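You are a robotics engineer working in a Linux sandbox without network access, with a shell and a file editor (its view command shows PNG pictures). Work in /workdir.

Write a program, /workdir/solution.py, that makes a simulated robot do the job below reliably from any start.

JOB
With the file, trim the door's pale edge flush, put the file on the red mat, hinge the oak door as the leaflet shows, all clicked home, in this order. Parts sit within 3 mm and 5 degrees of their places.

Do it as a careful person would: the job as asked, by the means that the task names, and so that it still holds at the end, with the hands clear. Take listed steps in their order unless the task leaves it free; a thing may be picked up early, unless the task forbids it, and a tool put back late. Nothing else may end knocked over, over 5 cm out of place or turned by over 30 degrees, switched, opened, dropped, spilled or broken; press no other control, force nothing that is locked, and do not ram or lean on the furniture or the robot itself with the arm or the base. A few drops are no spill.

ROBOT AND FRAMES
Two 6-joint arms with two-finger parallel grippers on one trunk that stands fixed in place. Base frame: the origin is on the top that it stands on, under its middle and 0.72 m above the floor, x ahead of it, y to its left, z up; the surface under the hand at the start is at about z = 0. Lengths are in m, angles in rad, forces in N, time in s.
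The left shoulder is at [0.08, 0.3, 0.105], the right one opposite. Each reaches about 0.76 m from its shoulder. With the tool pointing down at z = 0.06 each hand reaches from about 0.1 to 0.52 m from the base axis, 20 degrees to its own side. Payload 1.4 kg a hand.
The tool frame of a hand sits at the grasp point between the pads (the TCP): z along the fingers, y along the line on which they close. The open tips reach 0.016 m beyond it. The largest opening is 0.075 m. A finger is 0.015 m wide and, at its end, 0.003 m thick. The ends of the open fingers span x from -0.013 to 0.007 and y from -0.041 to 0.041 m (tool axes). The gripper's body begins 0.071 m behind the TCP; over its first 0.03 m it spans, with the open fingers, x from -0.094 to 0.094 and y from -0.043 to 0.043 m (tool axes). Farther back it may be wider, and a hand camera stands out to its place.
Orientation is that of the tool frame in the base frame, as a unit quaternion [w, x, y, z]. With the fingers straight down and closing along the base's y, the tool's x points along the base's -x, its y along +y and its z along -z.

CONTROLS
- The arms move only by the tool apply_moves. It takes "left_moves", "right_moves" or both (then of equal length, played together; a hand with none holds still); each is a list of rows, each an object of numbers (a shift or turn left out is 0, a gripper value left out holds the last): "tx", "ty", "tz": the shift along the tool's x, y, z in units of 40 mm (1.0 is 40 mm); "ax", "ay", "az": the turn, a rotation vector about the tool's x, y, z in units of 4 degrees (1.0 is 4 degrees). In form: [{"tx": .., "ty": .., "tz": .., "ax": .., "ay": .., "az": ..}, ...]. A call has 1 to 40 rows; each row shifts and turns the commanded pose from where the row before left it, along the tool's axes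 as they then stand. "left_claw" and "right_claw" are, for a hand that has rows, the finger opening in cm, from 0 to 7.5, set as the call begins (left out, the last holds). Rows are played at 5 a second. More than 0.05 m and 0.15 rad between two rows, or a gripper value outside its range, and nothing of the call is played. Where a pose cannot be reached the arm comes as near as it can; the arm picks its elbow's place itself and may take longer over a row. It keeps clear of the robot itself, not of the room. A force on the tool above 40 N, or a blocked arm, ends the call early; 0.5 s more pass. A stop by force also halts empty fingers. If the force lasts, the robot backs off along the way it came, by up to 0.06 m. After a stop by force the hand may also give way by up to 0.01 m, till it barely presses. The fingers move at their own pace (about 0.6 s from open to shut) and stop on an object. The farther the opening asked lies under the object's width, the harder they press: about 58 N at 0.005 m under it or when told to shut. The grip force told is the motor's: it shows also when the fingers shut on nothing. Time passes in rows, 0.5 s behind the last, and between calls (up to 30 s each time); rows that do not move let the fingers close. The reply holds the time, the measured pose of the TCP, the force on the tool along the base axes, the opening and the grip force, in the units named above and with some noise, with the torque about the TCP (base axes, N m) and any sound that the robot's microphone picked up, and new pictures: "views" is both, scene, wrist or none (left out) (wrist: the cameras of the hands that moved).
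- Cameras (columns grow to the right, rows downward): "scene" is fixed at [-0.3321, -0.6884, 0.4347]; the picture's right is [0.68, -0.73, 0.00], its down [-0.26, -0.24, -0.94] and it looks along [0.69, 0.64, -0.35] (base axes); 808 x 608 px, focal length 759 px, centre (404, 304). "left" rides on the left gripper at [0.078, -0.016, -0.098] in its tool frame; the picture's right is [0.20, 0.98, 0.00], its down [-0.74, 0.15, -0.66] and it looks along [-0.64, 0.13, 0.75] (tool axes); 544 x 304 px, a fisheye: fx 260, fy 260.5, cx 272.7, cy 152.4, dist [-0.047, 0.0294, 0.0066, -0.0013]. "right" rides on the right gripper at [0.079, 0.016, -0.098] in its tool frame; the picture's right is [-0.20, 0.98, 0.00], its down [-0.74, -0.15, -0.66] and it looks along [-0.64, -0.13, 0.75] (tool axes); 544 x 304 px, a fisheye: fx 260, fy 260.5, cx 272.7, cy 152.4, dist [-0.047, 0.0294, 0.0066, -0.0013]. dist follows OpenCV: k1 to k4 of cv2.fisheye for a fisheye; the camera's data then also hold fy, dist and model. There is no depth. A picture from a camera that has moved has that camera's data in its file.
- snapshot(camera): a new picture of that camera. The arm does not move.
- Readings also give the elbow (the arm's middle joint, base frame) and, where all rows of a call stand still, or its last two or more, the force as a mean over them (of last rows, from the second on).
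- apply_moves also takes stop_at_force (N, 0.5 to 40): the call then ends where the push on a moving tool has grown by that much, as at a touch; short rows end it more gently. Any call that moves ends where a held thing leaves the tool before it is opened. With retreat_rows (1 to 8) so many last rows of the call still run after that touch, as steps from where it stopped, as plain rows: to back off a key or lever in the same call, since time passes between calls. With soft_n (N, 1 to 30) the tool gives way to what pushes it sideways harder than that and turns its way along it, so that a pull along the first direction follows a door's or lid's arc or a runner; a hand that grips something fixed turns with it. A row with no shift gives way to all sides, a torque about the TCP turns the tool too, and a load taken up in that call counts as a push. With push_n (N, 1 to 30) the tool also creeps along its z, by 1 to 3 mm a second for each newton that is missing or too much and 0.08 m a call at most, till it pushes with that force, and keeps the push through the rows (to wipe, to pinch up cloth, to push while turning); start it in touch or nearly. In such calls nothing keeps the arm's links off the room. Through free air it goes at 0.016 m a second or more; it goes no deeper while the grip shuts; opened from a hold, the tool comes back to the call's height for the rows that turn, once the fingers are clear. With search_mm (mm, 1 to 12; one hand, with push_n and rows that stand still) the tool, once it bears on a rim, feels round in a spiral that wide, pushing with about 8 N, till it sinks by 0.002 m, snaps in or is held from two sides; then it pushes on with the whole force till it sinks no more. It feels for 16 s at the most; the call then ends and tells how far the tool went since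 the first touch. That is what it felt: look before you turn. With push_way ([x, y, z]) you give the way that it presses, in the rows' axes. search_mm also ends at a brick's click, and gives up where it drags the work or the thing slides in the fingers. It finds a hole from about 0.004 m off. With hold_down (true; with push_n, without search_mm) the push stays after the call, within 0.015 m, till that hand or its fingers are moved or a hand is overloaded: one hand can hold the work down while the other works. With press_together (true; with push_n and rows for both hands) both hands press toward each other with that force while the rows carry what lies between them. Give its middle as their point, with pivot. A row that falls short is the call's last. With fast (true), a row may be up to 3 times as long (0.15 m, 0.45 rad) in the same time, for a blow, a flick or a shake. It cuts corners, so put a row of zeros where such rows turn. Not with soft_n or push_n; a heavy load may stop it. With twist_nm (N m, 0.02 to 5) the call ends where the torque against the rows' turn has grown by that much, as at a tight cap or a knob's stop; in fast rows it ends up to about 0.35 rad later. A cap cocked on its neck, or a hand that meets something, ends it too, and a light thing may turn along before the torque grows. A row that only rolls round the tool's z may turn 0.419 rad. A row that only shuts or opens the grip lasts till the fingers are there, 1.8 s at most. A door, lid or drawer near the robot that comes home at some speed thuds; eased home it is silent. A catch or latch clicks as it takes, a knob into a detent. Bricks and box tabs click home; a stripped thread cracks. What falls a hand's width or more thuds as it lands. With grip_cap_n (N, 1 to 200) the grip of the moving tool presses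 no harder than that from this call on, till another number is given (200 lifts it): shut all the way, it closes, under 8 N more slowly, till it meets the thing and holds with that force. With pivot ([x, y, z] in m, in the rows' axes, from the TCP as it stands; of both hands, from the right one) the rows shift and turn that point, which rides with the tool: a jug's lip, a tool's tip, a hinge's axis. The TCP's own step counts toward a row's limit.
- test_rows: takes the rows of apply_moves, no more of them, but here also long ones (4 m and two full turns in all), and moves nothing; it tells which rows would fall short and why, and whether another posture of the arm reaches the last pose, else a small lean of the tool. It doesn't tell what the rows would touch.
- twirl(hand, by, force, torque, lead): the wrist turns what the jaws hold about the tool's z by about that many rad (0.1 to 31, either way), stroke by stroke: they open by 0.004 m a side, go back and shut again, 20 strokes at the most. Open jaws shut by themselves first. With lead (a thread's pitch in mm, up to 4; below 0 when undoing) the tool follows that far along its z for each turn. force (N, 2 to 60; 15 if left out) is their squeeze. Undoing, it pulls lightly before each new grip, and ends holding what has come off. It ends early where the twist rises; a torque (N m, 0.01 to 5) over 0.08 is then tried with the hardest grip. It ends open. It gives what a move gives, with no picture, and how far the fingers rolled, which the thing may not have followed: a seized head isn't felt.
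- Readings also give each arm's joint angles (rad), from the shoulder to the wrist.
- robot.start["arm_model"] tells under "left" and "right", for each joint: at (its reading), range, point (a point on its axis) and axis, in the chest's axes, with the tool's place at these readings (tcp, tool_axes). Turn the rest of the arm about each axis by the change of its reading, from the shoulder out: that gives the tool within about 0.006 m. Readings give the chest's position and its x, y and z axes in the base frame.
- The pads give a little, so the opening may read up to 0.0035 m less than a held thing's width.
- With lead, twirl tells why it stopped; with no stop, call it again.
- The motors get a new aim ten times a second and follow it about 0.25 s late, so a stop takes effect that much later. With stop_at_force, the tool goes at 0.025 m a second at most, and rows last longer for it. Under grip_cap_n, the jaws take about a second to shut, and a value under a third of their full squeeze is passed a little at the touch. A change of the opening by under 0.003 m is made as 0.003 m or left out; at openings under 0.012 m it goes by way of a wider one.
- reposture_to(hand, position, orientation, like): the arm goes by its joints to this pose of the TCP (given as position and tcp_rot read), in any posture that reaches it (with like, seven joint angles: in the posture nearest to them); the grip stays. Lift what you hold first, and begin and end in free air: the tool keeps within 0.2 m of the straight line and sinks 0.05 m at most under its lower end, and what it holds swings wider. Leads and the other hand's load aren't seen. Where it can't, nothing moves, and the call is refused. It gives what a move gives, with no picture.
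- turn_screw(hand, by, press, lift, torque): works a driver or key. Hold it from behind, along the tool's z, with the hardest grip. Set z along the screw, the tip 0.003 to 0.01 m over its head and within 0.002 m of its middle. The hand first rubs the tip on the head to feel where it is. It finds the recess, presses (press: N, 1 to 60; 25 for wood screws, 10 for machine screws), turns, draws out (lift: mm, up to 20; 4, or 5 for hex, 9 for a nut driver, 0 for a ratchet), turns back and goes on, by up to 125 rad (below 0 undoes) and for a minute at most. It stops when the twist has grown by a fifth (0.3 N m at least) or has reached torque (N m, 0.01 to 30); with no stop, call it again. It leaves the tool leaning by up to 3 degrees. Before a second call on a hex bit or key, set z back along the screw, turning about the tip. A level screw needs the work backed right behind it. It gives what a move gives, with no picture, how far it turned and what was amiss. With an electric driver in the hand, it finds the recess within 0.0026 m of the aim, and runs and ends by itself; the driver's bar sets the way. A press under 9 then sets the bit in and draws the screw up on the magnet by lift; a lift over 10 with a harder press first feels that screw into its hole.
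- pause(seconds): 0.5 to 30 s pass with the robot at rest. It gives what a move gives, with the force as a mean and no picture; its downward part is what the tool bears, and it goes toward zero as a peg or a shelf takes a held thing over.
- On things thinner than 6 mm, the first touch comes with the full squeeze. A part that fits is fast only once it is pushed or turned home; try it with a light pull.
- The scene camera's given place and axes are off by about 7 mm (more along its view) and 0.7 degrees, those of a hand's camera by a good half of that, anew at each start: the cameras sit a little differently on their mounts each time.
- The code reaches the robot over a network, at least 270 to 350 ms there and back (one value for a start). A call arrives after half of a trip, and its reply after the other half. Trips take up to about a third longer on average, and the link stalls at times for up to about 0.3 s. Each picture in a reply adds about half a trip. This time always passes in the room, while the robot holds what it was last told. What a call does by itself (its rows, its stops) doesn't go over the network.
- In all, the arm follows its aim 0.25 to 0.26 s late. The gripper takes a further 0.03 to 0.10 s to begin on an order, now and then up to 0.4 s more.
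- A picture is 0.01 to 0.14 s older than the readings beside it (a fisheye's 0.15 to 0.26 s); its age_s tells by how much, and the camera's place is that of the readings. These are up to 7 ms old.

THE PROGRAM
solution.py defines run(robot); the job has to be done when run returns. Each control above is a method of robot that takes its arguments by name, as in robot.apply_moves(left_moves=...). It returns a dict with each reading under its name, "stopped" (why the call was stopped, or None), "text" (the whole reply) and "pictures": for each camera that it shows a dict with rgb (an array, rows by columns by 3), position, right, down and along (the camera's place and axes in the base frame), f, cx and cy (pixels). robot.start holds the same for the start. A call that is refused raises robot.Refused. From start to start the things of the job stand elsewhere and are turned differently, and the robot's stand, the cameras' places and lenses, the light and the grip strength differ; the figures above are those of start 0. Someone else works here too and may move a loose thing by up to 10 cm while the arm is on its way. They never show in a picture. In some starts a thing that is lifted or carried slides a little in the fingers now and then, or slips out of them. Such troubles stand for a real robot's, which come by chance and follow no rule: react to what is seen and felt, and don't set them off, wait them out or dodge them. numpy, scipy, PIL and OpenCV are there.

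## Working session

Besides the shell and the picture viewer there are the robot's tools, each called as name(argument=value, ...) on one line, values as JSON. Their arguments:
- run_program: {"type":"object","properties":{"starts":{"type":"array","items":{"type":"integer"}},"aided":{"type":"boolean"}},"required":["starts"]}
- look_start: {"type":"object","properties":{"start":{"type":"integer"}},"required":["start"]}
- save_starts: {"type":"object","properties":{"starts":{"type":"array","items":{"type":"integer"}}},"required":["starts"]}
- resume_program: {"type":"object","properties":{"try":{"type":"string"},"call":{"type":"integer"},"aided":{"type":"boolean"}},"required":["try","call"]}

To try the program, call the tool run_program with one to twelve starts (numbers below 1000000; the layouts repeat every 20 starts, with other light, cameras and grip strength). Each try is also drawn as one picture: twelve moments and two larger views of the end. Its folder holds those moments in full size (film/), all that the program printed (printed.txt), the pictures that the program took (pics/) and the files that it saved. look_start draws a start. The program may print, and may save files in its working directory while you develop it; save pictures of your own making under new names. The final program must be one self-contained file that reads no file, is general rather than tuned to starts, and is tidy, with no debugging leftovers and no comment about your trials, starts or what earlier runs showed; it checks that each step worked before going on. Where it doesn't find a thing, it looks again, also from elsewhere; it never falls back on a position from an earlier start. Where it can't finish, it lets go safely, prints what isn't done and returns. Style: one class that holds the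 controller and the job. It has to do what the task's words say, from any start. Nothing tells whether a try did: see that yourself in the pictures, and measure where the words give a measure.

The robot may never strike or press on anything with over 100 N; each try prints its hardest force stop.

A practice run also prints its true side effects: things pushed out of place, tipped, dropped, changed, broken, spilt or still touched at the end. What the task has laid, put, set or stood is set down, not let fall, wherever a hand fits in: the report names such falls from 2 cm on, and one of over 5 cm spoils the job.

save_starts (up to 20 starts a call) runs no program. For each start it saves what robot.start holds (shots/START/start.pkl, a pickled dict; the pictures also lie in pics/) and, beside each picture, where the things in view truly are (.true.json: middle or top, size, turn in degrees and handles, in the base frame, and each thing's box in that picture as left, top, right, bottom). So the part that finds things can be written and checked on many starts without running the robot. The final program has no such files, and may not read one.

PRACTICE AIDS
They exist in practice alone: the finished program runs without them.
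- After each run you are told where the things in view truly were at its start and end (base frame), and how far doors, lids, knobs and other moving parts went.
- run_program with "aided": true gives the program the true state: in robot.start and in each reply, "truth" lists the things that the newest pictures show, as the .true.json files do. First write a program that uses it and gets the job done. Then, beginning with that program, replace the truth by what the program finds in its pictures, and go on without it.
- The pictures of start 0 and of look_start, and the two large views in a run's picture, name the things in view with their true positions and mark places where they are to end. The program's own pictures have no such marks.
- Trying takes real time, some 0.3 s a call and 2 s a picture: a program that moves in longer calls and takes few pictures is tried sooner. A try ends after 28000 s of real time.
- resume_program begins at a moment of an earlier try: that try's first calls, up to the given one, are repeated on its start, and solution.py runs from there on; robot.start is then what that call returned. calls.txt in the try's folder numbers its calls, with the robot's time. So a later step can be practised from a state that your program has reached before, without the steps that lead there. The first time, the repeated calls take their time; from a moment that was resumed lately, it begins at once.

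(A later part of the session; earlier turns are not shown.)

run_program(starts=[140,141,143,147,189,142,168,190], aided=true)

```text
start 140: the program ran to its end; ended at 501 s after 118 calls; force stops 0; side effects: none; picture: runs/033_start140/film.png
truly, at the start (base frame, m): file middle [0.319, -0.325, 0.028], turned 30.0 degrees; small oak door middle [0.269, -0.02, 0.041], turned -90.0 degrees; red mat top [0.319, -0.325, 0.021], turned -90.0 degrees; cup hinge middle [0.225, 0.215, 0.023], turned -90.0 degrees; cup hinge middle [0.225, 0.315, 0.023], turned -90.0 degrees; expanding pin middle [0.319, 0.19, 0.017], turned -90.0 degrees; expanding pin middle [0.319, 0.235, 0.017], turned -90.0 degrees; arm cover middle [0.394, 0.215, 0.019], turned -90.0 degrees; expanding pin middle [0.293, 0.443, 0.011], turned -4.0 degrees; expanding pin middle [0.233, 0.477, 0.006], turned 176.0 degrees; arm cover middle [0.394, 0.265, 0.019], turned -90.0 degrees; hinge leaflet middle [0.594, -0.245, 0.133], turned -90.0 degrees; press leaflet middle [0.594, 0.205, 0.133], turned -90.0 degrees; door job board middle [0.319, -0.02, 0.021], turned -90.0 degrees; rough pine batten middle [0.81, -0.382, 0.014], turned 90.0 degrees
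truly, at the end (base frame, m): file middle [0.319, -0.325, 0.028], turned 30.0 degrees; small oak door middle [0.27, -0.02, 0.041], turned -90.0 degrees; red mat top [0.319, -0.325, 0.021], turned -90.0 degrees; cup hinge middle [0.225, 0.215, 0.023], turned -90.0 degrees; cup hinge middle [0.225, 0.315, 0.023], turned -90.0 degrees; expanding pin middle [0.319, 0.19, 0.017], turned -90.0 degrees; expanding pin middle [0.319, 0.235, 0.017], turned -90.0 degrees; arm cover middle [0.394, 0.215, 0.019], turned -90.0 degrees; expanding pin middle [0.293, 0.443, 0.011], turned -4.0 degrees; expanding pin middle [0.233, 0.477, 0.006], turned 176.0 degrees; arm cover middle [0.394, 0.265, 0.019], turned -90.0 degrees; door job board middle [0.319, -0.02, 0.021], turned -90.0 degrees; hinge leaflet middle [0.594, -0.245, 0.133], turned -90.0 degrees; press leaflet middle [0.594, 0.205, 0.133], turned -90.0 degrees
RESULT None
 end call 118 real 799 wait 782 cpu 17

start 141: the program ran to its end; ended at 412 s after 97 calls; force stops 0; side effects: none; picture: runs/033_start141/film.png
truly, at the start (base frame, m): file middle [0.319, -0.325, 0.028], turned 30.0 degrees; small oak door middle [0.269, -0.02, 0.041], turned -90.0 degrees; red mat top [0.319, -0.325, 0.021], turned -90.0 degrees; cup hinge middle [0.225, 0.215, 0.023], turned -90.0 degrees; cup hinge middle [0.225, 0.315, 0.023], turned -90.0 degrees; expanding pin middle [0.133, 0.229, 0.011], turned -127.0 degrees; expanding pin middle [0.319, 0.235, 0.017], turned -90.0 degrees; arm cover middle [0.394, 0.215, 0.019], turned -90.0 degrees; expanding pin middle [0.319, 0.28, 0.017], turned -90.0 degrees; expanding pin middle [0.319, 0.325, 0.017], turned -90.0 degrees; arm cover middle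 [0.394, 0.265, 0.019], turned -90.0 degrees; hinge leaflet middle [0.594, -0.245, 0.133], turned -90.0 degrees; press leaflet middle [0.594, 0.205, 0.133], turned -90.0 degrees; door job board middle [0.319, -0.02, 0.021], turned -90.0 degrees; rough pine batten middle [0.81, -0.382, 0.014], turned 90.0 degrees; white spirit bottle middle [0.76, -0.04, 0.122], turned 70.0 degrees
truly, at the end (base frame, m): file middle [0.32, -0.324, 0.028], turned 30.0 degrees; small oak door middle [0.27, -0.019, 0.041], turned -90.0 degrees; red mat top [0.319, -0.325, 0.021], turned -90.0 degrees; cup hinge middle [0.225, 0.215, 0.023], turned -90.0 degrees; cup hinge middle [0.225, 0.315, 0.023], turned -90.0 degrees; expanding pin middle [0.133, 0.229, 0.011], turned -127.0 degrees; expanding pin middle [0.319, 0.235, 0.017], turned -90.0 degrees; arm cover middle [0.394, 0.215, 0.019], turned -90.0 degrees; expanding pin middle [0.319, 0.28, 0.017], turned -90.0 degrees; expanding pin middle [0.319, 0.325, 0.017], turned -90.0 degrees; arm cover middle [0.394, 0.265, 0.019], turned -90.0 degrees; door job board middle [0.319, -0.02, 0.021], turned -90.0 degrees; hinge leaflet middle [0.594, -0.245, 0.133], turned -90.0 degrees; press leaflet middle [0.594, 0.205, 0.133], turned -90.0 degrees
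RESULT None
 end call 97 real 711 wait 697 cpu 15

start 143: the program ran to its end; ended at 402 s after 92 calls; force stops 0; side effects: none; picture: runs/033_start143/film.png
truly, at the start (base frame, m): file middle [0.319, -0.325, 0.028], turned 30.0 degrees; small oak door middle [0.269, -0.02, 0.041], turned -90.0 degrees; red mat top [0.319, -0.325, 0.021], turned -90.0 degrees; cup hinge middle [0.225, 0.215, 0.023], turned -90.0 degrees; cup hinge middle [0.225, 0.315, 0.023], turned -90.0 degrees; expanding pin middle [0.319, 0.19, 0.017], turned -90.0 degrees; expanding pin middle [0.319, 0.235, 0.017], turned -90.0 degrees; arm cover middle [0.394, 0.215, 0.019], turned -90.0 degrees; expanding pin middle [0.319, 0.28, 0.017], turned -90.0 degrees; expanding pin middle [0.353, 0.465, 0.006], turned 162.0 degrees; arm cover middle [0.394, 0.265, 0.019], turned -90.0 degrees; hinge leaflet middle [0.594, -0.245, 0.133], turned -90.0 degrees; press leaflet middle [0.594, 0.205, 0.133], turned -90.0 degrees; door job board middle [0.319, -0.02, 0.021], turned -90.0 degrees; rough pine batten middle [0.81, -0.382, 0.014], turned 90.0 degrees
truly, at the end (base frame, m): file middle [0.325, -0.321, 0.028], turned 31.0 degrees; small oak door middle [0.27, -0.02, 0.041], turned -90.0 degrees; red mat top [0.319, -0.325, 0.021], turned -90.0 degrees; cup hinge middle [0.225, 0.215, 0.023], turned -90.0 degrees; cup hinge middle [0.225, 0.315, 0.023], turned -90.0 degrees; expanding pin middle [0.319, 0.19, 0.017], turned -90.0 degrees; expanding pin middle [0.319, 0.235, 0.017], turned -90.0 degrees; arm cover middle [0.394, 0.215, 0.019], turned -90.0 degrees; expanding pin middle [0.319, 0.28, 0.017], turned -90.0 degrees; expanding pin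 middle [0.353, 0.465, 0.006], turned 162.0 degrees; arm cover middle [0.394, 0.265, 0.019], turned -90.0 degrees; door job board middle [0.319, -0.02, 0.021], turned -90.0 degrees; hinge leaflet middle [0.594, -0.245, 0.133], turned -90.0 degrees; press leaflet middle [0.594, 0.205, 0.133], turned -90.0 degrees
RESULT None
 end call 92 real 735 wait 722 cpu 13

start 147: the program ran to its end; ended at 436 s after 100 calls; force stops 0; side effects: none; picture: runs/033_start147/film.png
truly, at the start (base frame, m): file middle [0.319, -0.225, 0.028], turned 30.0 degrees; small oak door middle [0.269, 0.08, 0.041], turned -90.0 degrees; red mat top [0.319, -0.225, 0.021], turned -90.0 degrees; cup hinge middle [0.225, 0.315, 0.023], turned -90.0 degrees; cup hinge middle [0.144, 0.437, 0.016], turned -76.0 degrees; expanding pin middle [0.319, 0.29, 0.017], turned -90.0 degrees; expanding pin middle [0.319, 0.335, 0.017], turned -90.0 degrees; arm cover middle [0.394, 0.315, 0.019], turned -90.0 degrees; expanding pin middle [0.319, 0.38, 0.017], turned -90.0 degrees; expanding pin middle [0.319, 0.425, 0.017], turned -90.0 degrees; arm cover middle [0.394, 0.365, 0.019], turned -90.0 degrees; press leaflet middle [0.594, 0.305, 0.133], turned -90.0 degrees; hinge leaflet middle [0.594, -0.145, 0.133], turned -90.0 degrees; door job board middle [0.319, 0.08, 0.021], turned -90.0 degrees; rough pine batten middle [0.81, -0.282, 0.014], turned 90.0 degrees; white spirit bottle middle [0.76, 0.06, 0.122], turned 70.0 degrees
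truly, at the end (base frame, m): file middle [0.324, -0.226, 0.028], turned 30.0 degrees; small oak door middle [0.27, 0.08, 0.041], turned -90.0 degrees; red mat top [0.319, -0.225, 0.021], turned -90.0 degrees; cup hinge middle [0.225, 0.315, 0.023], turned -90.0 degrees; cup hinge middle [0.144, 0.437, 0.016], turned -76.0 degrees; expanding pin middle [0.319, 0.29, 0.017], turned -90.0 degrees; expanding pin middle [0.319, 0.335, 0.017], turned -90.0 degrees; arm cover middle [0.394, 0.315, 0.019], turned -90.0 degrees; expanding pin middle [0.319, 0.38, 0.017], turned -90.0 degrees; expanding pin middle [0.319, 0.425, 0.017], turned -90.0 degrees; arm cover middle [0.394, 0.365, 0.019], turned -90.0 degrees; door job board middle [0.319, 0.08, 0.021], turned -90.0 degrees; press leaflet middle [0.594, 0.305, 0.133], turned -90.0 degrees; hinge leaflet middle [0.594, -0.145, 0.133], turned -90.0 degrees
RESULT None
 end call 100 real 803 wait 788 cpu 15

start 189: the program ran to its end; ended at 426 s after 94 calls; force stops 0; side effects: none; picture: runs/033_start189/film.png
truly, at the start (base frame, m): file middle [0.319, -0.325, 0.028], turned 30.0 degrees; small oak door middle [0.269, -0.02, 0.041], turned -90.0 degrees; red mat top [0.319, -0.325, 0.021], turned -90.0 degrees; cup hinge middle [0.225, 0.215, 0.023], turned -90.0 degrees; cup hinge middle [0.225, 0.315, 0.023], turned -90.0 degrees; expanding pin middle [0.319, 0.19, 0.017], turned -90.0 degrees; expanding pin middle [0.132, 0.203, 0.011], turned -113.0 degrees; arm cover middle [0.394, 0.215, 0.019], turned -90.0 degrees; expanding pin middle [0.319, 0.28, 0.017], turned -90.0 degrees; expanding pin middle [0.347, 0.42, 0.011], turned -37.0 degrees; arm cover middle [0.394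, 0.265, 0.019], turned -90.0 degrees; hinge leaflet middle [0.594, -0.245, 0.133], turned -90.0 degrees; press leaflet middle [0.594, 0.205, 0.133], turned -90.0 degrees; door job board middle [0.319, -0.02, 0.021], turned -90.0 degrees; rough pine batten middle [0.81, -0.382, 0.014], turned 90.0 degrees; white spirit bottle middle [0.76, -0.04, 0.122], turned 70.0 degrees
truly, at the end (base frame, m): file middle [0.323, -0.325, 0.028], turned 30.0 degrees; small oak door middle [0.27, -0.02, 0.041], turned -90.0 degrees; red mat top [0.319, -0.325, 0.021], turned -90.0 degrees; cup hinge middle [0.225, 0.215, 0.023], turned -90.0 degrees; cup hinge middle [0.225, 0.315, 0.023], turned -90.0 degrees; expanding pin middle [0.319, 0.19, 0.017], turned -90.0 degrees; expanding pin middle [0.132, 0.203, 0.011], turned -113.0 degrees; arm cover middle [0.394, 0.215, 0.019], turned -90.0 degrees; expanding pin middle [0.319, 0.28, 0.017], turned -90.0 degrees; arm cover middle [0.394, 0.265, 0.019], turned -90.0 degrees; door job board middle [0.319, -0.02, 0.021], turned -90.0 degrees; hinge leaflet middle [0.594, -0.245, 0.133], turned -90.0 degrees; press leaflet middle [0.594, 0.205, 0.133], turned -90.0 degrees
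RESULT None
 end call 94 real 703 wait 690 cpu 14

start 142: the program ran to its end; ended at 481 s after 113 calls; force stops 0; side effects: none; picture: runs/033_start142/film.png
truly, at the start (base frame, m): file middle [0.369, -0.225, 0.028], turned 30.0 degrees; small oak door middle [0.319, 0.08, 0.041], turned -90.0 degrees; red mat top [0.369, -0.225, 0.021], turned -90.0 degrees; cup hinge middle [0.275, 0.315, 0.023], turned -90.0 degrees; cup hinge middle [0.275, 0.415, 0.023], turned -90.0 degrees; expanding pin middle [0.369, 0.523, 0.011], turned -108.0 degrees; expanding pin middle [0.369, 0.335, 0.017], turned -90.0 degrees; arm cover middle [0.444, 0.315, 0.019], turned -90.0 degrees; expanding pin middle [0.183, 0.47, 0.011], turned 4.0 degrees; expanding pin middle [0.369, 0.425, 0.017], turned -90.0 degrees; arm cover middle [0.444, 0.365, 0.019], turned -90.0 degrees; press leaflet middle [0.644, 0.305, 0.133], turned -90.0 degrees; door job board middle [0.369, 0.08, 0.021], turned -90.0 degrees; hinge leaflet middle [0.644, -0.145, 0.133], turned -90.0 degrees
truly, at the end (base frame, m): file middle [0.37, -0.224, 0.028], turned 29.0 degrees; small oak door middle [0.32, 0.081, 0.041], turned -90.0 degrees; red mat top [0.369, -0.225, 0.021], turned -90.0 degrees; cup hinge middle [0.275, 0.315, 0.023], turned -90.0 degrees; cup hinge middle [0.275, 0.415, 0.023], turned -90.0 degrees; expanding pin middle [0.369, 0.523, 0.011], turned -108.0 degrees; expanding pin middle [0.369, 0.335, 0.017], turned -90.0 degrees; arm cover middle [0.444, 0.315, 0.019], turned -90.0 degrees; expanding pin middle [0.183, 0.47, 0.011], turned 4.0 degrees; expanding pin middle [0.369, 0.425, 0.017], turned -90.0 degrees; arm cover middle [0.444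, 0.365, 0.019], turned -90.0 degrees; door job board middle [0.369, 0.08, 0.021], turned -90.0 degrees; hinge leaflet middle [0.644, -0.145, 0.133], turned -90.0 degrees; press leaflet middle [0.644, 0.305, 0.133], turned -90.0 degrees
RESULT None
 end call 113 real 819 wait 800 cpu 18

start 168: the program ran to its end; ended at 424 s after 98 calls; force stops 0; side effects: none; picture: runs/033_start168/film.png
truly, at the start (base frame, m): file middle [0.369, -0.375, 0.028], turned 30.0 degrees; small oak door middle [0.319, -0.07, 0.041], turned -90.0 degrees; red mat top [0.369, -0.375, 0.021], turned -90.0 degrees; cup hinge middle [0.275, 0.165, 0.023], turned -90.0 degrees; cup hinge middle [0.275, 0.265, 0.023], turned -90.0 degrees; expanding pin middle [0.369, 0.14, 0.017], turned -90.0 degrees; expanding pin middle [0.143, 0.086, 0.006], turned -105.0 degrees; arm cover middle [0.444, 0.165, 0.019], turned -90.0 degrees; expanding pin middle [0.303, 0.37, 0.011], turned 162.0 degrees; expanding pin middle [0.369, 0.275, 0.017], turned -90.0 degrees; arm cover middle [0.444, 0.215, 0.019], turned -90.0 degrees; hinge leaflet middle [0.644, -0.295, 0.133], turned -90.0 degrees; door job board middle [0.369, -0.07, 0.021], turned -90.0 degrees; press leaflet middle [0.644, 0.155, 0.133], turned -90.0 degrees
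truly, at the end (base frame, m): file middle [0.374, -0.374, 0.028], turned 31.0 degrees; small oak door middle [0.32, -0.07, 0.041], turned -90.0 degrees; red mat top [0.369, -0.375, 0.021], turned -90.0 degrees; cup hinge middle [0.275, 0.165, 0.023], turned -90.0 degrees; cup hinge middle [0.275, 0.265, 0.023], turned -90.0 degrees; expanding pin middle [0.369, 0.14, 0.017], turned -90.0 degrees; expanding pin middle [0.143, 0.086, 0.006], turned -105.0 degrees; arm cover middle [0.444, 0.165, 0.019], turned -90.0 degrees; expanding pin middle [0.303, 0.37, 0.011], turned 162.0 degrees; expanding pin middle [0.369, 0.275, 0.017], turned -90.0 degrees; arm cover middle [0.444, 0.215, 0.019], turned -90.0 degrees; door job board middle [0.369, -0.07, 0.021], turned -90.0 degrees; hinge leaflet middle [0.644, -0.295, 0.133], turned -90.0 degrees
RESULT None
 end call 98 real 741 wait 726 cpu 14

start 190: the program ran to its end; ended at 442 s after 98 calls; force stops 0; side effects: none; picture: runs/033_start190/film.png
truly, at the start (base frame, m): file middle [0.369, -0.175, 0.028], turned 30.0 degrees; small oak door middle [0.319, 0.13, 0.041], turned -90.0 degrees; red mat top [0.369, -0.175, 0.021], turned -90.0 degrees; cup hinge middle [0.275, 0.365, 0.023], turned -90.0 degrees; cup hinge middle [0.325, 0.555, 0.02], turned -159.0 degrees; expanding pin middle [0.184, 0.066, 0.011], turned 33.0 degrees; expanding pin middle [0.369, 0.385, 0.017], turned -90.0 degrees; arm cover middle [0.18, 0.38, 0.011], turned -89.0 degrees; expanding pin middle [0.178, 0.348, 0.006], turned 83.0 degrees; expanding pin middle [0.257, 0.476, 0.017], turned 138.0 degrees; arm cover middle [0.178, 0.441, 0.011], turned 84.0 degrees; hinge leaflet middle [0.644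, -0.095, 0.133], turned -90.0 degrees; door job board middle [0.369, 0.13, 0.021], turned -90.0 degrees
truly, at the end (base frame, m): file middle [0.372, -0.175, 0.028], turned 30.0 degrees; small oak door middle [0.32, 0.13, 0.041], turned -90.0 degrees; red mat top [0.369, -0.175, 0.021], turned -90.0 degrees; cup hinge middle [0.275, 0.365, 0.023], turned -90.0 degrees; cup hinge middle [0.324, 0.558, 0.019], turned -161.0 degrees; expanding pin middle [0.184, 0.066, 0.011], turned 33.0 degrees; expanding pin middle [0.369, 0.385, 0.017], turned -90.0 degrees; arm cover middle [0.179, 0.38, 0.011], turned -90.0 degrees; expanding pin middle [0.178, 0.348, 0.006], turned 83.0 degrees; expanding pin middle [0.257, 0.476, 0.017], turned 138.0 degrees; arm cover middle [0.177, 0.44, 0.01], turned 85.0 degrees; door job board middle [0.369, 0.13, 0.021], turned -90.0 degrees; hinge leaflet middle [0.644, -0.095, 0.133], turned -90.0 degrees; press leaflet middle [0.644, 0.355, 0.133], turned -90.0 degrees
RESULT None
 end call 98 real 709 wait 692 cpu 17
```

```bash
cd /workdir; tail -n 8 runs/032_start21/trace.txt | cut -c1-200; for s in 64 45 48; do echo == $s; grep -v "in hand\|hover" runs/032_start$s/trace.txt | cut -c1-120 | head -n -22 | awk '$4!="hinge"' | tail -n 22; done
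```

```text
    self.bear(hand, shifted(frame, path @ axes), np.outer(1.5 * sides, way) - 4.5 * EZ)
    ~~~~~~~~~^^^^^^^^^^^^^^^^^^^^^^^^^^^^^^^^^^^^^^^^^^^^^^^^^^^^^^^^^^^^^^^^^^^^^^^^^^
  File "/workdir/dev/job.py", line 1550, in bear
    lowest = part.in_hand[:3, 3] + part.in_hand[:3, 2] * part.shape.corners[:, 2].min() * (frame[2, 2] > 0.9)
                                   ~~~~~~~~~~~~~~~~~~~~~~~~~~~~~~~~~~~~~~~~~~~~~~~~~~~~~^~~~~~~~~~~~~~~~~~~~~
ValueError: operands could not be broadcast together with shapes (3,) (4,) 

end call 39 real 402 wait 191 cpu 55
== 64
36 v32 examine cover [75, 235, 19] t0 h180 share 0.55 err [-0.4, -0.2, 0.5] t0 y-90.0
found real 399 wait 179 cpu 56
checkpoint hinge call 36 real 399 wait 179 cpu 56
36 PLAN hinge [-119, 234, 17] t0 h0 c 1.7 left g15/0.0 y0 p20 s0 -> [28, -85, 50] t0 h0 y-0 p20 s0 final
39  shut miss [-0.3, -0.4, -0.1, -0.1, 0.3, -0.3] w 0.0153
40 !! stopped in row 5 (left hand): the held thing left the tool; the commanded pose is now the measured one
54    look v43 agree 0.55 twist [-0.6, 0.3, -0.1]
81    look v68 agree 0.48 twist [0.0, -0.8, -0.2]
82    look v69 agree 0.00 twist [0.0, 0.0, 0.0]
100 PLAN hinge [-120, 334, 18] t0 h-0 c 2.1 left g15/0.0 y-0 p20 s0 -> [28, -85, 50] t0 h0 y-0 p20 s0 final
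105  shut miss [0.6, -0.0, 0.1, -0.1, -0.1, -0.4] w 0.0153
Traceback (most recent call last):
  File "/workdir/dev/exp.py", line 82, in go
    try: say('RESULT',pr.runcall(f))
                      ~~~~~~~~~~^^^
  File "solution.py", line 8, in hinge
    return j.hinge_door()
           ~~~~~~~~~~~~^^
  File "/workdir/dev/exp.py", line 76, in hinge_door
    s.checkpoint('hinge'); return super().hinge_door()
== 45
75 v69 examine pin [99, 648, 6] t90 h-8 share -0.08 err [178.8, 205.3, -5.3] t0 y70.0
77    look v71 agree 0.33 twist [0.3, -0.3, 0.4]
78    look v72 agree 0.00 twist [0.0, 0.0, 0.0]
89 v82 examine pin [-177, -265, 26] t90 h-91 share 0.09 err [46.7, -419.6, 20.2] t91 y-98.0
91 v84 examine pin [-164, -137, 48] t90 h77 share 0.00 err [59.9, -294.0, 42.3] t91 y-98.0
91 v84 examine pin False share 0.00 no truth
93 v86 examine pin [-153, -159, 47] t90 h-174 share 0.05 err [72.5, -314.4, 40.9] t91 y-98.0
found real 775 wait 472 cpu 141
checkpoint hinge call 100 real 775 wait 472 cpu 141
100 PLAN hinge [-119, 235, 18] t0 h-0 c 1.8 left g15/0.4 y-0 p16 s-0 -> [28, -85, 50] t0 h0 y-0 p16 s0 final
106  shut miss [0.3, 0.3, 0.0, 0.0, -0.1, -0.1] w 0.0155
Traceback (most recent call last):
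  File "/workdir/dev/exp.py", line 82, in go
    try: say('RESULT',pr.runcall(f))
                      ~~~~~~~~~~^^^
  File "solution.py", line 8, in hinge
    return j.hinge_door()
           ~~~~~~~~~~~~^^
  File "/workdir/dev/exp.py", line 76, in hinge_door
    s.checkpoint('hinge'); return super().hinge_door()
== 48
42 v36 examine pin [-209, 240, 7] t90 h-150 share 0.40 err [0.6, -0.3, -0.4] t91 y121.0
42 v36 examine pin False share 0.00 no truth
45 v38 examine pin [-163, -134, 47] t90 h87 share 0.06 err [45.9, -376.2, 39.7] t91 y121.0
47 v40 examine pin [-174, -145, 22] t90 h92 share 0.08 err [35.2, -384.8, 15.0] t91 y121.0
49 v42 examine pin [-166, 101, 29] t0 h4 share -0.01 err [43.3, -140.0, 20.7] t91 y121.0
51 v44 examine pin [-166, 93, 29] t0 h164 share -0.00 err [43.0, -148.1, 20.8] t91 y121.0
67 v57 examine pin [0, 344, 18] t0 h31 share 0.30 err [0.1, -0.8, -0.2] t0 y-90.0
found real 639 wait 347 cpu 100
checkpoint hinge call 67 real 639 wait 347 cpu 100
67 PLAN hinge [-119, 235, 18] t0 h-0 c 1.4 right g15/0.0 y-0 p28 s0 -> [28, -85, 50] t0 h0 y-0 p28 s0 final
74  shut miss [0.9, 0.2, -4.2, -0.0, -0.2, -0.0] w 0.0155
Traceback (most recent call last):
  File "/workdir/dev/exp.py", line 82, in go
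    try: say('RESULT',pr.runcall(f))
                      ~~~~~~~~~~^^^
  File "solution.py", line 8, in hinge
    return j.hinge_door()
           ~~~~~~~~~~~~^^
  File "/workdir/dev/exp.py", line 76, in hinge_door
    s.checkpoint('hinge'); return super().hinge_door()
```

```bash
cd /workdir; for s in 64 45 48 60 37; do echo == $s; grep "examine" runs/032_start$s/trace.txt | awk '{ if ($1>25 || $3=="x") print }' | sed 's/examine //; s/err.*//' | cut -c1-70 | paste - - | head -n 14; done
```

```text
== 64
26 v24 pin [-109, 476, 7] t90 h-95 share 0.47 	29 v26 pin [-164, -146, 46] t90 h-89 share 0.02 
32 v28 pin [-85, 234, 26] t90 h178 share 0.16 	34 v30 cover [75, 285, 19] t0 h-180 share 0.53 
36 v32 cover [75, 235, 19] t0 h180 share 0.55 	65 v52 hinge [-85, 179, 55] t55 h-175 share -0.06 
67 v54 hinge [-119, 334, 18] t0 h0 share 0.37 	75 v62 hinge [-169, -62, 36] t49 h-173 share -0.04 
77 v64 hinge [-192, 224, 19] t0 h-91 share -0.07 	79 v66 hinge [28, 67, 68] t35 h163 share -0.09 
93 v79 hinge [158, -16, 33] t27 h-93 share -0.01 	
== 45
26 v24 pin [-163, 137, 46] t57 h-73 share 0.07 	26 v24 pin False share 0.00 no truth
28 v26 cover [74, 285, 19] t0 h0 share 0.55 	30 v28 cover [74, 235, 19] t7 h-0 share 0.54 
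38 v36 pin [0, 300, 17] t0 h113 share 0.32 	38 v36 pin False share 0.00 no truth
40 v38 pin [-164, -135, 48] t90 h-91 share 0.08 	42 v40 pin [36, 161, 47] t90 h4 share 0.02 
45 v42 pin [-169, -178, 29] t0 h31 share -0.01 	45 v42 pin False share 0.00 no truth
58 v53 pin False share 0.00 no truth	60 v55 pin [176, -300, 23] t90 h-91 share 0.09 
62 v57 pin [-166, -139, 50] t90 h80 share 0.02 	62 v57 pin False share 0.00 no truth
71 v65 pin [57, -31, 24] t90 h47 share -0.03 	73 v67 pin [25, -65, 61] t45 h-19 share -0.00 
75 v69 pin [99, 648, 6] t90 h-8 share -0.08 	89 v82 pin [-177, -265, 26] t90 h-91 share 0.09 
91 v84 pin [-164, -137, 48] t90 h77 share 0.00 	91 v84 pin False share 0.00 no truth
93 v86 pin [-153, -159, 47] t90 h-174 share 0.05 	
== 48
26 v22 pin [0, 209, 17] t0 h-151 share 0.29 	28 v24 pin [-64, 439, 11] t0 h16 share 0.31 
30 v26 cover [75, 235, 18] t0 h0 share 0.57 	32 v28 cover [75, 285, 19] t0 h0 share 0.56 
42 v36 pin [-209, 240, 7] t90 h-150 share 0.40 	42 v36 pin False share 0.00 no truth
45 v38 pin [-163, -134, 47] t90 h87 share 0.06 	47 v40 pin [-174, -145, 22] t90 h92 share 0.08 
49 v42 pin [-166, 101, 29] t0 h4 share -0.01 	51 v44 pin [-166, 93, 29] t0 h164 share -0.00 
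67 v57 pin [0, 344, 18] t0 h31 share 0.30 	
== 60
26 v22 pin [0, 255, 17] t0 h9 share 0.31 	28 v24 pin [0, 210, 17] t0 h147 share 0.29 
30 v26 pin [-112, 252, 21] t69 h-16 share 0.04 	32 v28 pin [-166, 137, 48] t90 h-89 share 0.13 
34 v30 pin [-122, 324, 19] t90 h-87 share 0.06 	36 v32 cover [74, 285, 19] t0 h-180 share 0.54 
38 v34 cover [75, 235, 19] t0 h0 share 0.56 	47 v42 pin [-166, -136, 50] t90 h89 share 0.07 
50 v44 pin [-25, 463, 9] t180 h180 share 0.29 	
== 37
26 v22 pin [0, 344, 18] t0 h83 share 0.34 	26 v22 pin False share 0.00 no truth
28 v24 cover [-186, 308, 5] t41 h90 share 0.38 	30 v26 cover [-52, 446, 5] t41 h16 share 0.26 
40 v34 pin [0, 299, 17] t0 h-79 share 0.33 	43 v36 pin [-163, -137, 46] t62 h71 share 0.07 
46 v38 pin [0, 254, 17] t0 h-160 share 0.36 	
```

```bash
cd /workdir; ls dev dev/src; wc -l dev/src/*.py; cat dev/build.sh; cat solution.py
```

```text
dev:
D.pkl
__pycache__
aims.pkl
band.py
best_frames.pkl
build.sh
cal.pkl
cam.py
ctl.py
cv.py
dims.py
ds.py
e1.py
e10.py
e11.py
e12.py
e13.py
e14.py
e15.py
e2.py
e20.py
e21.py
e3.py
e32.py
e33.py
e34.py
e35.py
e36.py
e4.py
exp.py
fits.pkl
fitv.py
full.py
h.txt
job.py
job_old.py
kin.py
lay.py
loads.pkl
loose.pkl
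mont.py
ov.py
plot.py
probe_rows.pkl
probes30.pkl
rep.py
rnd0.pkl
sph.npy
sph_own.npy
sph_pole.npy
split.py
src
src_027
src_028
src_029
src_031
src_032a
sub.py
sv.py
t1.py
t10.py
t11.py
t12.py
t13.py
t14.py
t15.py
t16.py
t17.py
t18.py
t19.py
t2.py
t20.py
t21.py
t22.py
t23.py
t24.py
t25.py
t26.py
t27.py
t28.py
t29.py
t3.py
t30.py
t31.py
t32.py
t33.py
t34.py
t4.py
t40.py
t41.py
t42.py
t43.py
t5.py
t50.py
t51.py
t52.py
t53.py
t54.py
t55.py
t56.py
t57.py
t6.py
t60.py
t61.py
t62.py
t63.py
t64.py
t65.py
t66.py
t67.py
t68.py
t7.py
t70.py
t71.py
t72.py
t73.py
t74.py
t75.py
t8.py
t80.py
t81.py
t82.py
t83.py
t84.py
t85.py
t86.py
t9.py
t90.py
t91.py
t92.py
t93.py
t94.py
t95.py
t96.py
t97.py
t98.py
t99.py
trk0.py
tv.py
util.py
views.pkl

dev/src:
00_head.py
10_geometry.py
20_pictures.py
30_shapes.py
40_arms.py
45_moves.py
47_room.py
50_sight.py
60_parts.py
70_handling.py
80_job.py
    93 dev/src/00_head.py
   115 dev/src/10_geometry.py
   163 dev/src/20_pictures.py
   390 dev/src/30_shapes.py
   132 dev/src/40_arms.py
    95 dev/src/45_moves.py
   139 dev/src/47_room.py
   135 dev/src/50_sight.py
   144 dev/src/60_parts.py
   304 dev/src/70_handling.py
   204 dev/src/80_job.py
  1914 total
#!/bin/sh
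cd /workdir/dev; cat src/*.py > job.py
import sys, os; sys.path.insert(0,'/workdir/dev')
from exp import *
def run(robot):
    j=Exp(robot)
    def hinge():
        j.get_bearings(); j.parts.append(Record(shape=j.shapes['file'],pose=j.file_place,in_hand=None,seated=False))
        j.search(list(HOLDERS), NEAR_SPOTS, (0,), []); j.find(list(HOLDERS)); say('found',j.clock())
        return j.hinge_door()
    def trim():
        j.get_bearings(); return j.trim_edge() or j.put_file_back()
    j.go(trim if j.num>=140 else hinge,700,2400)
```

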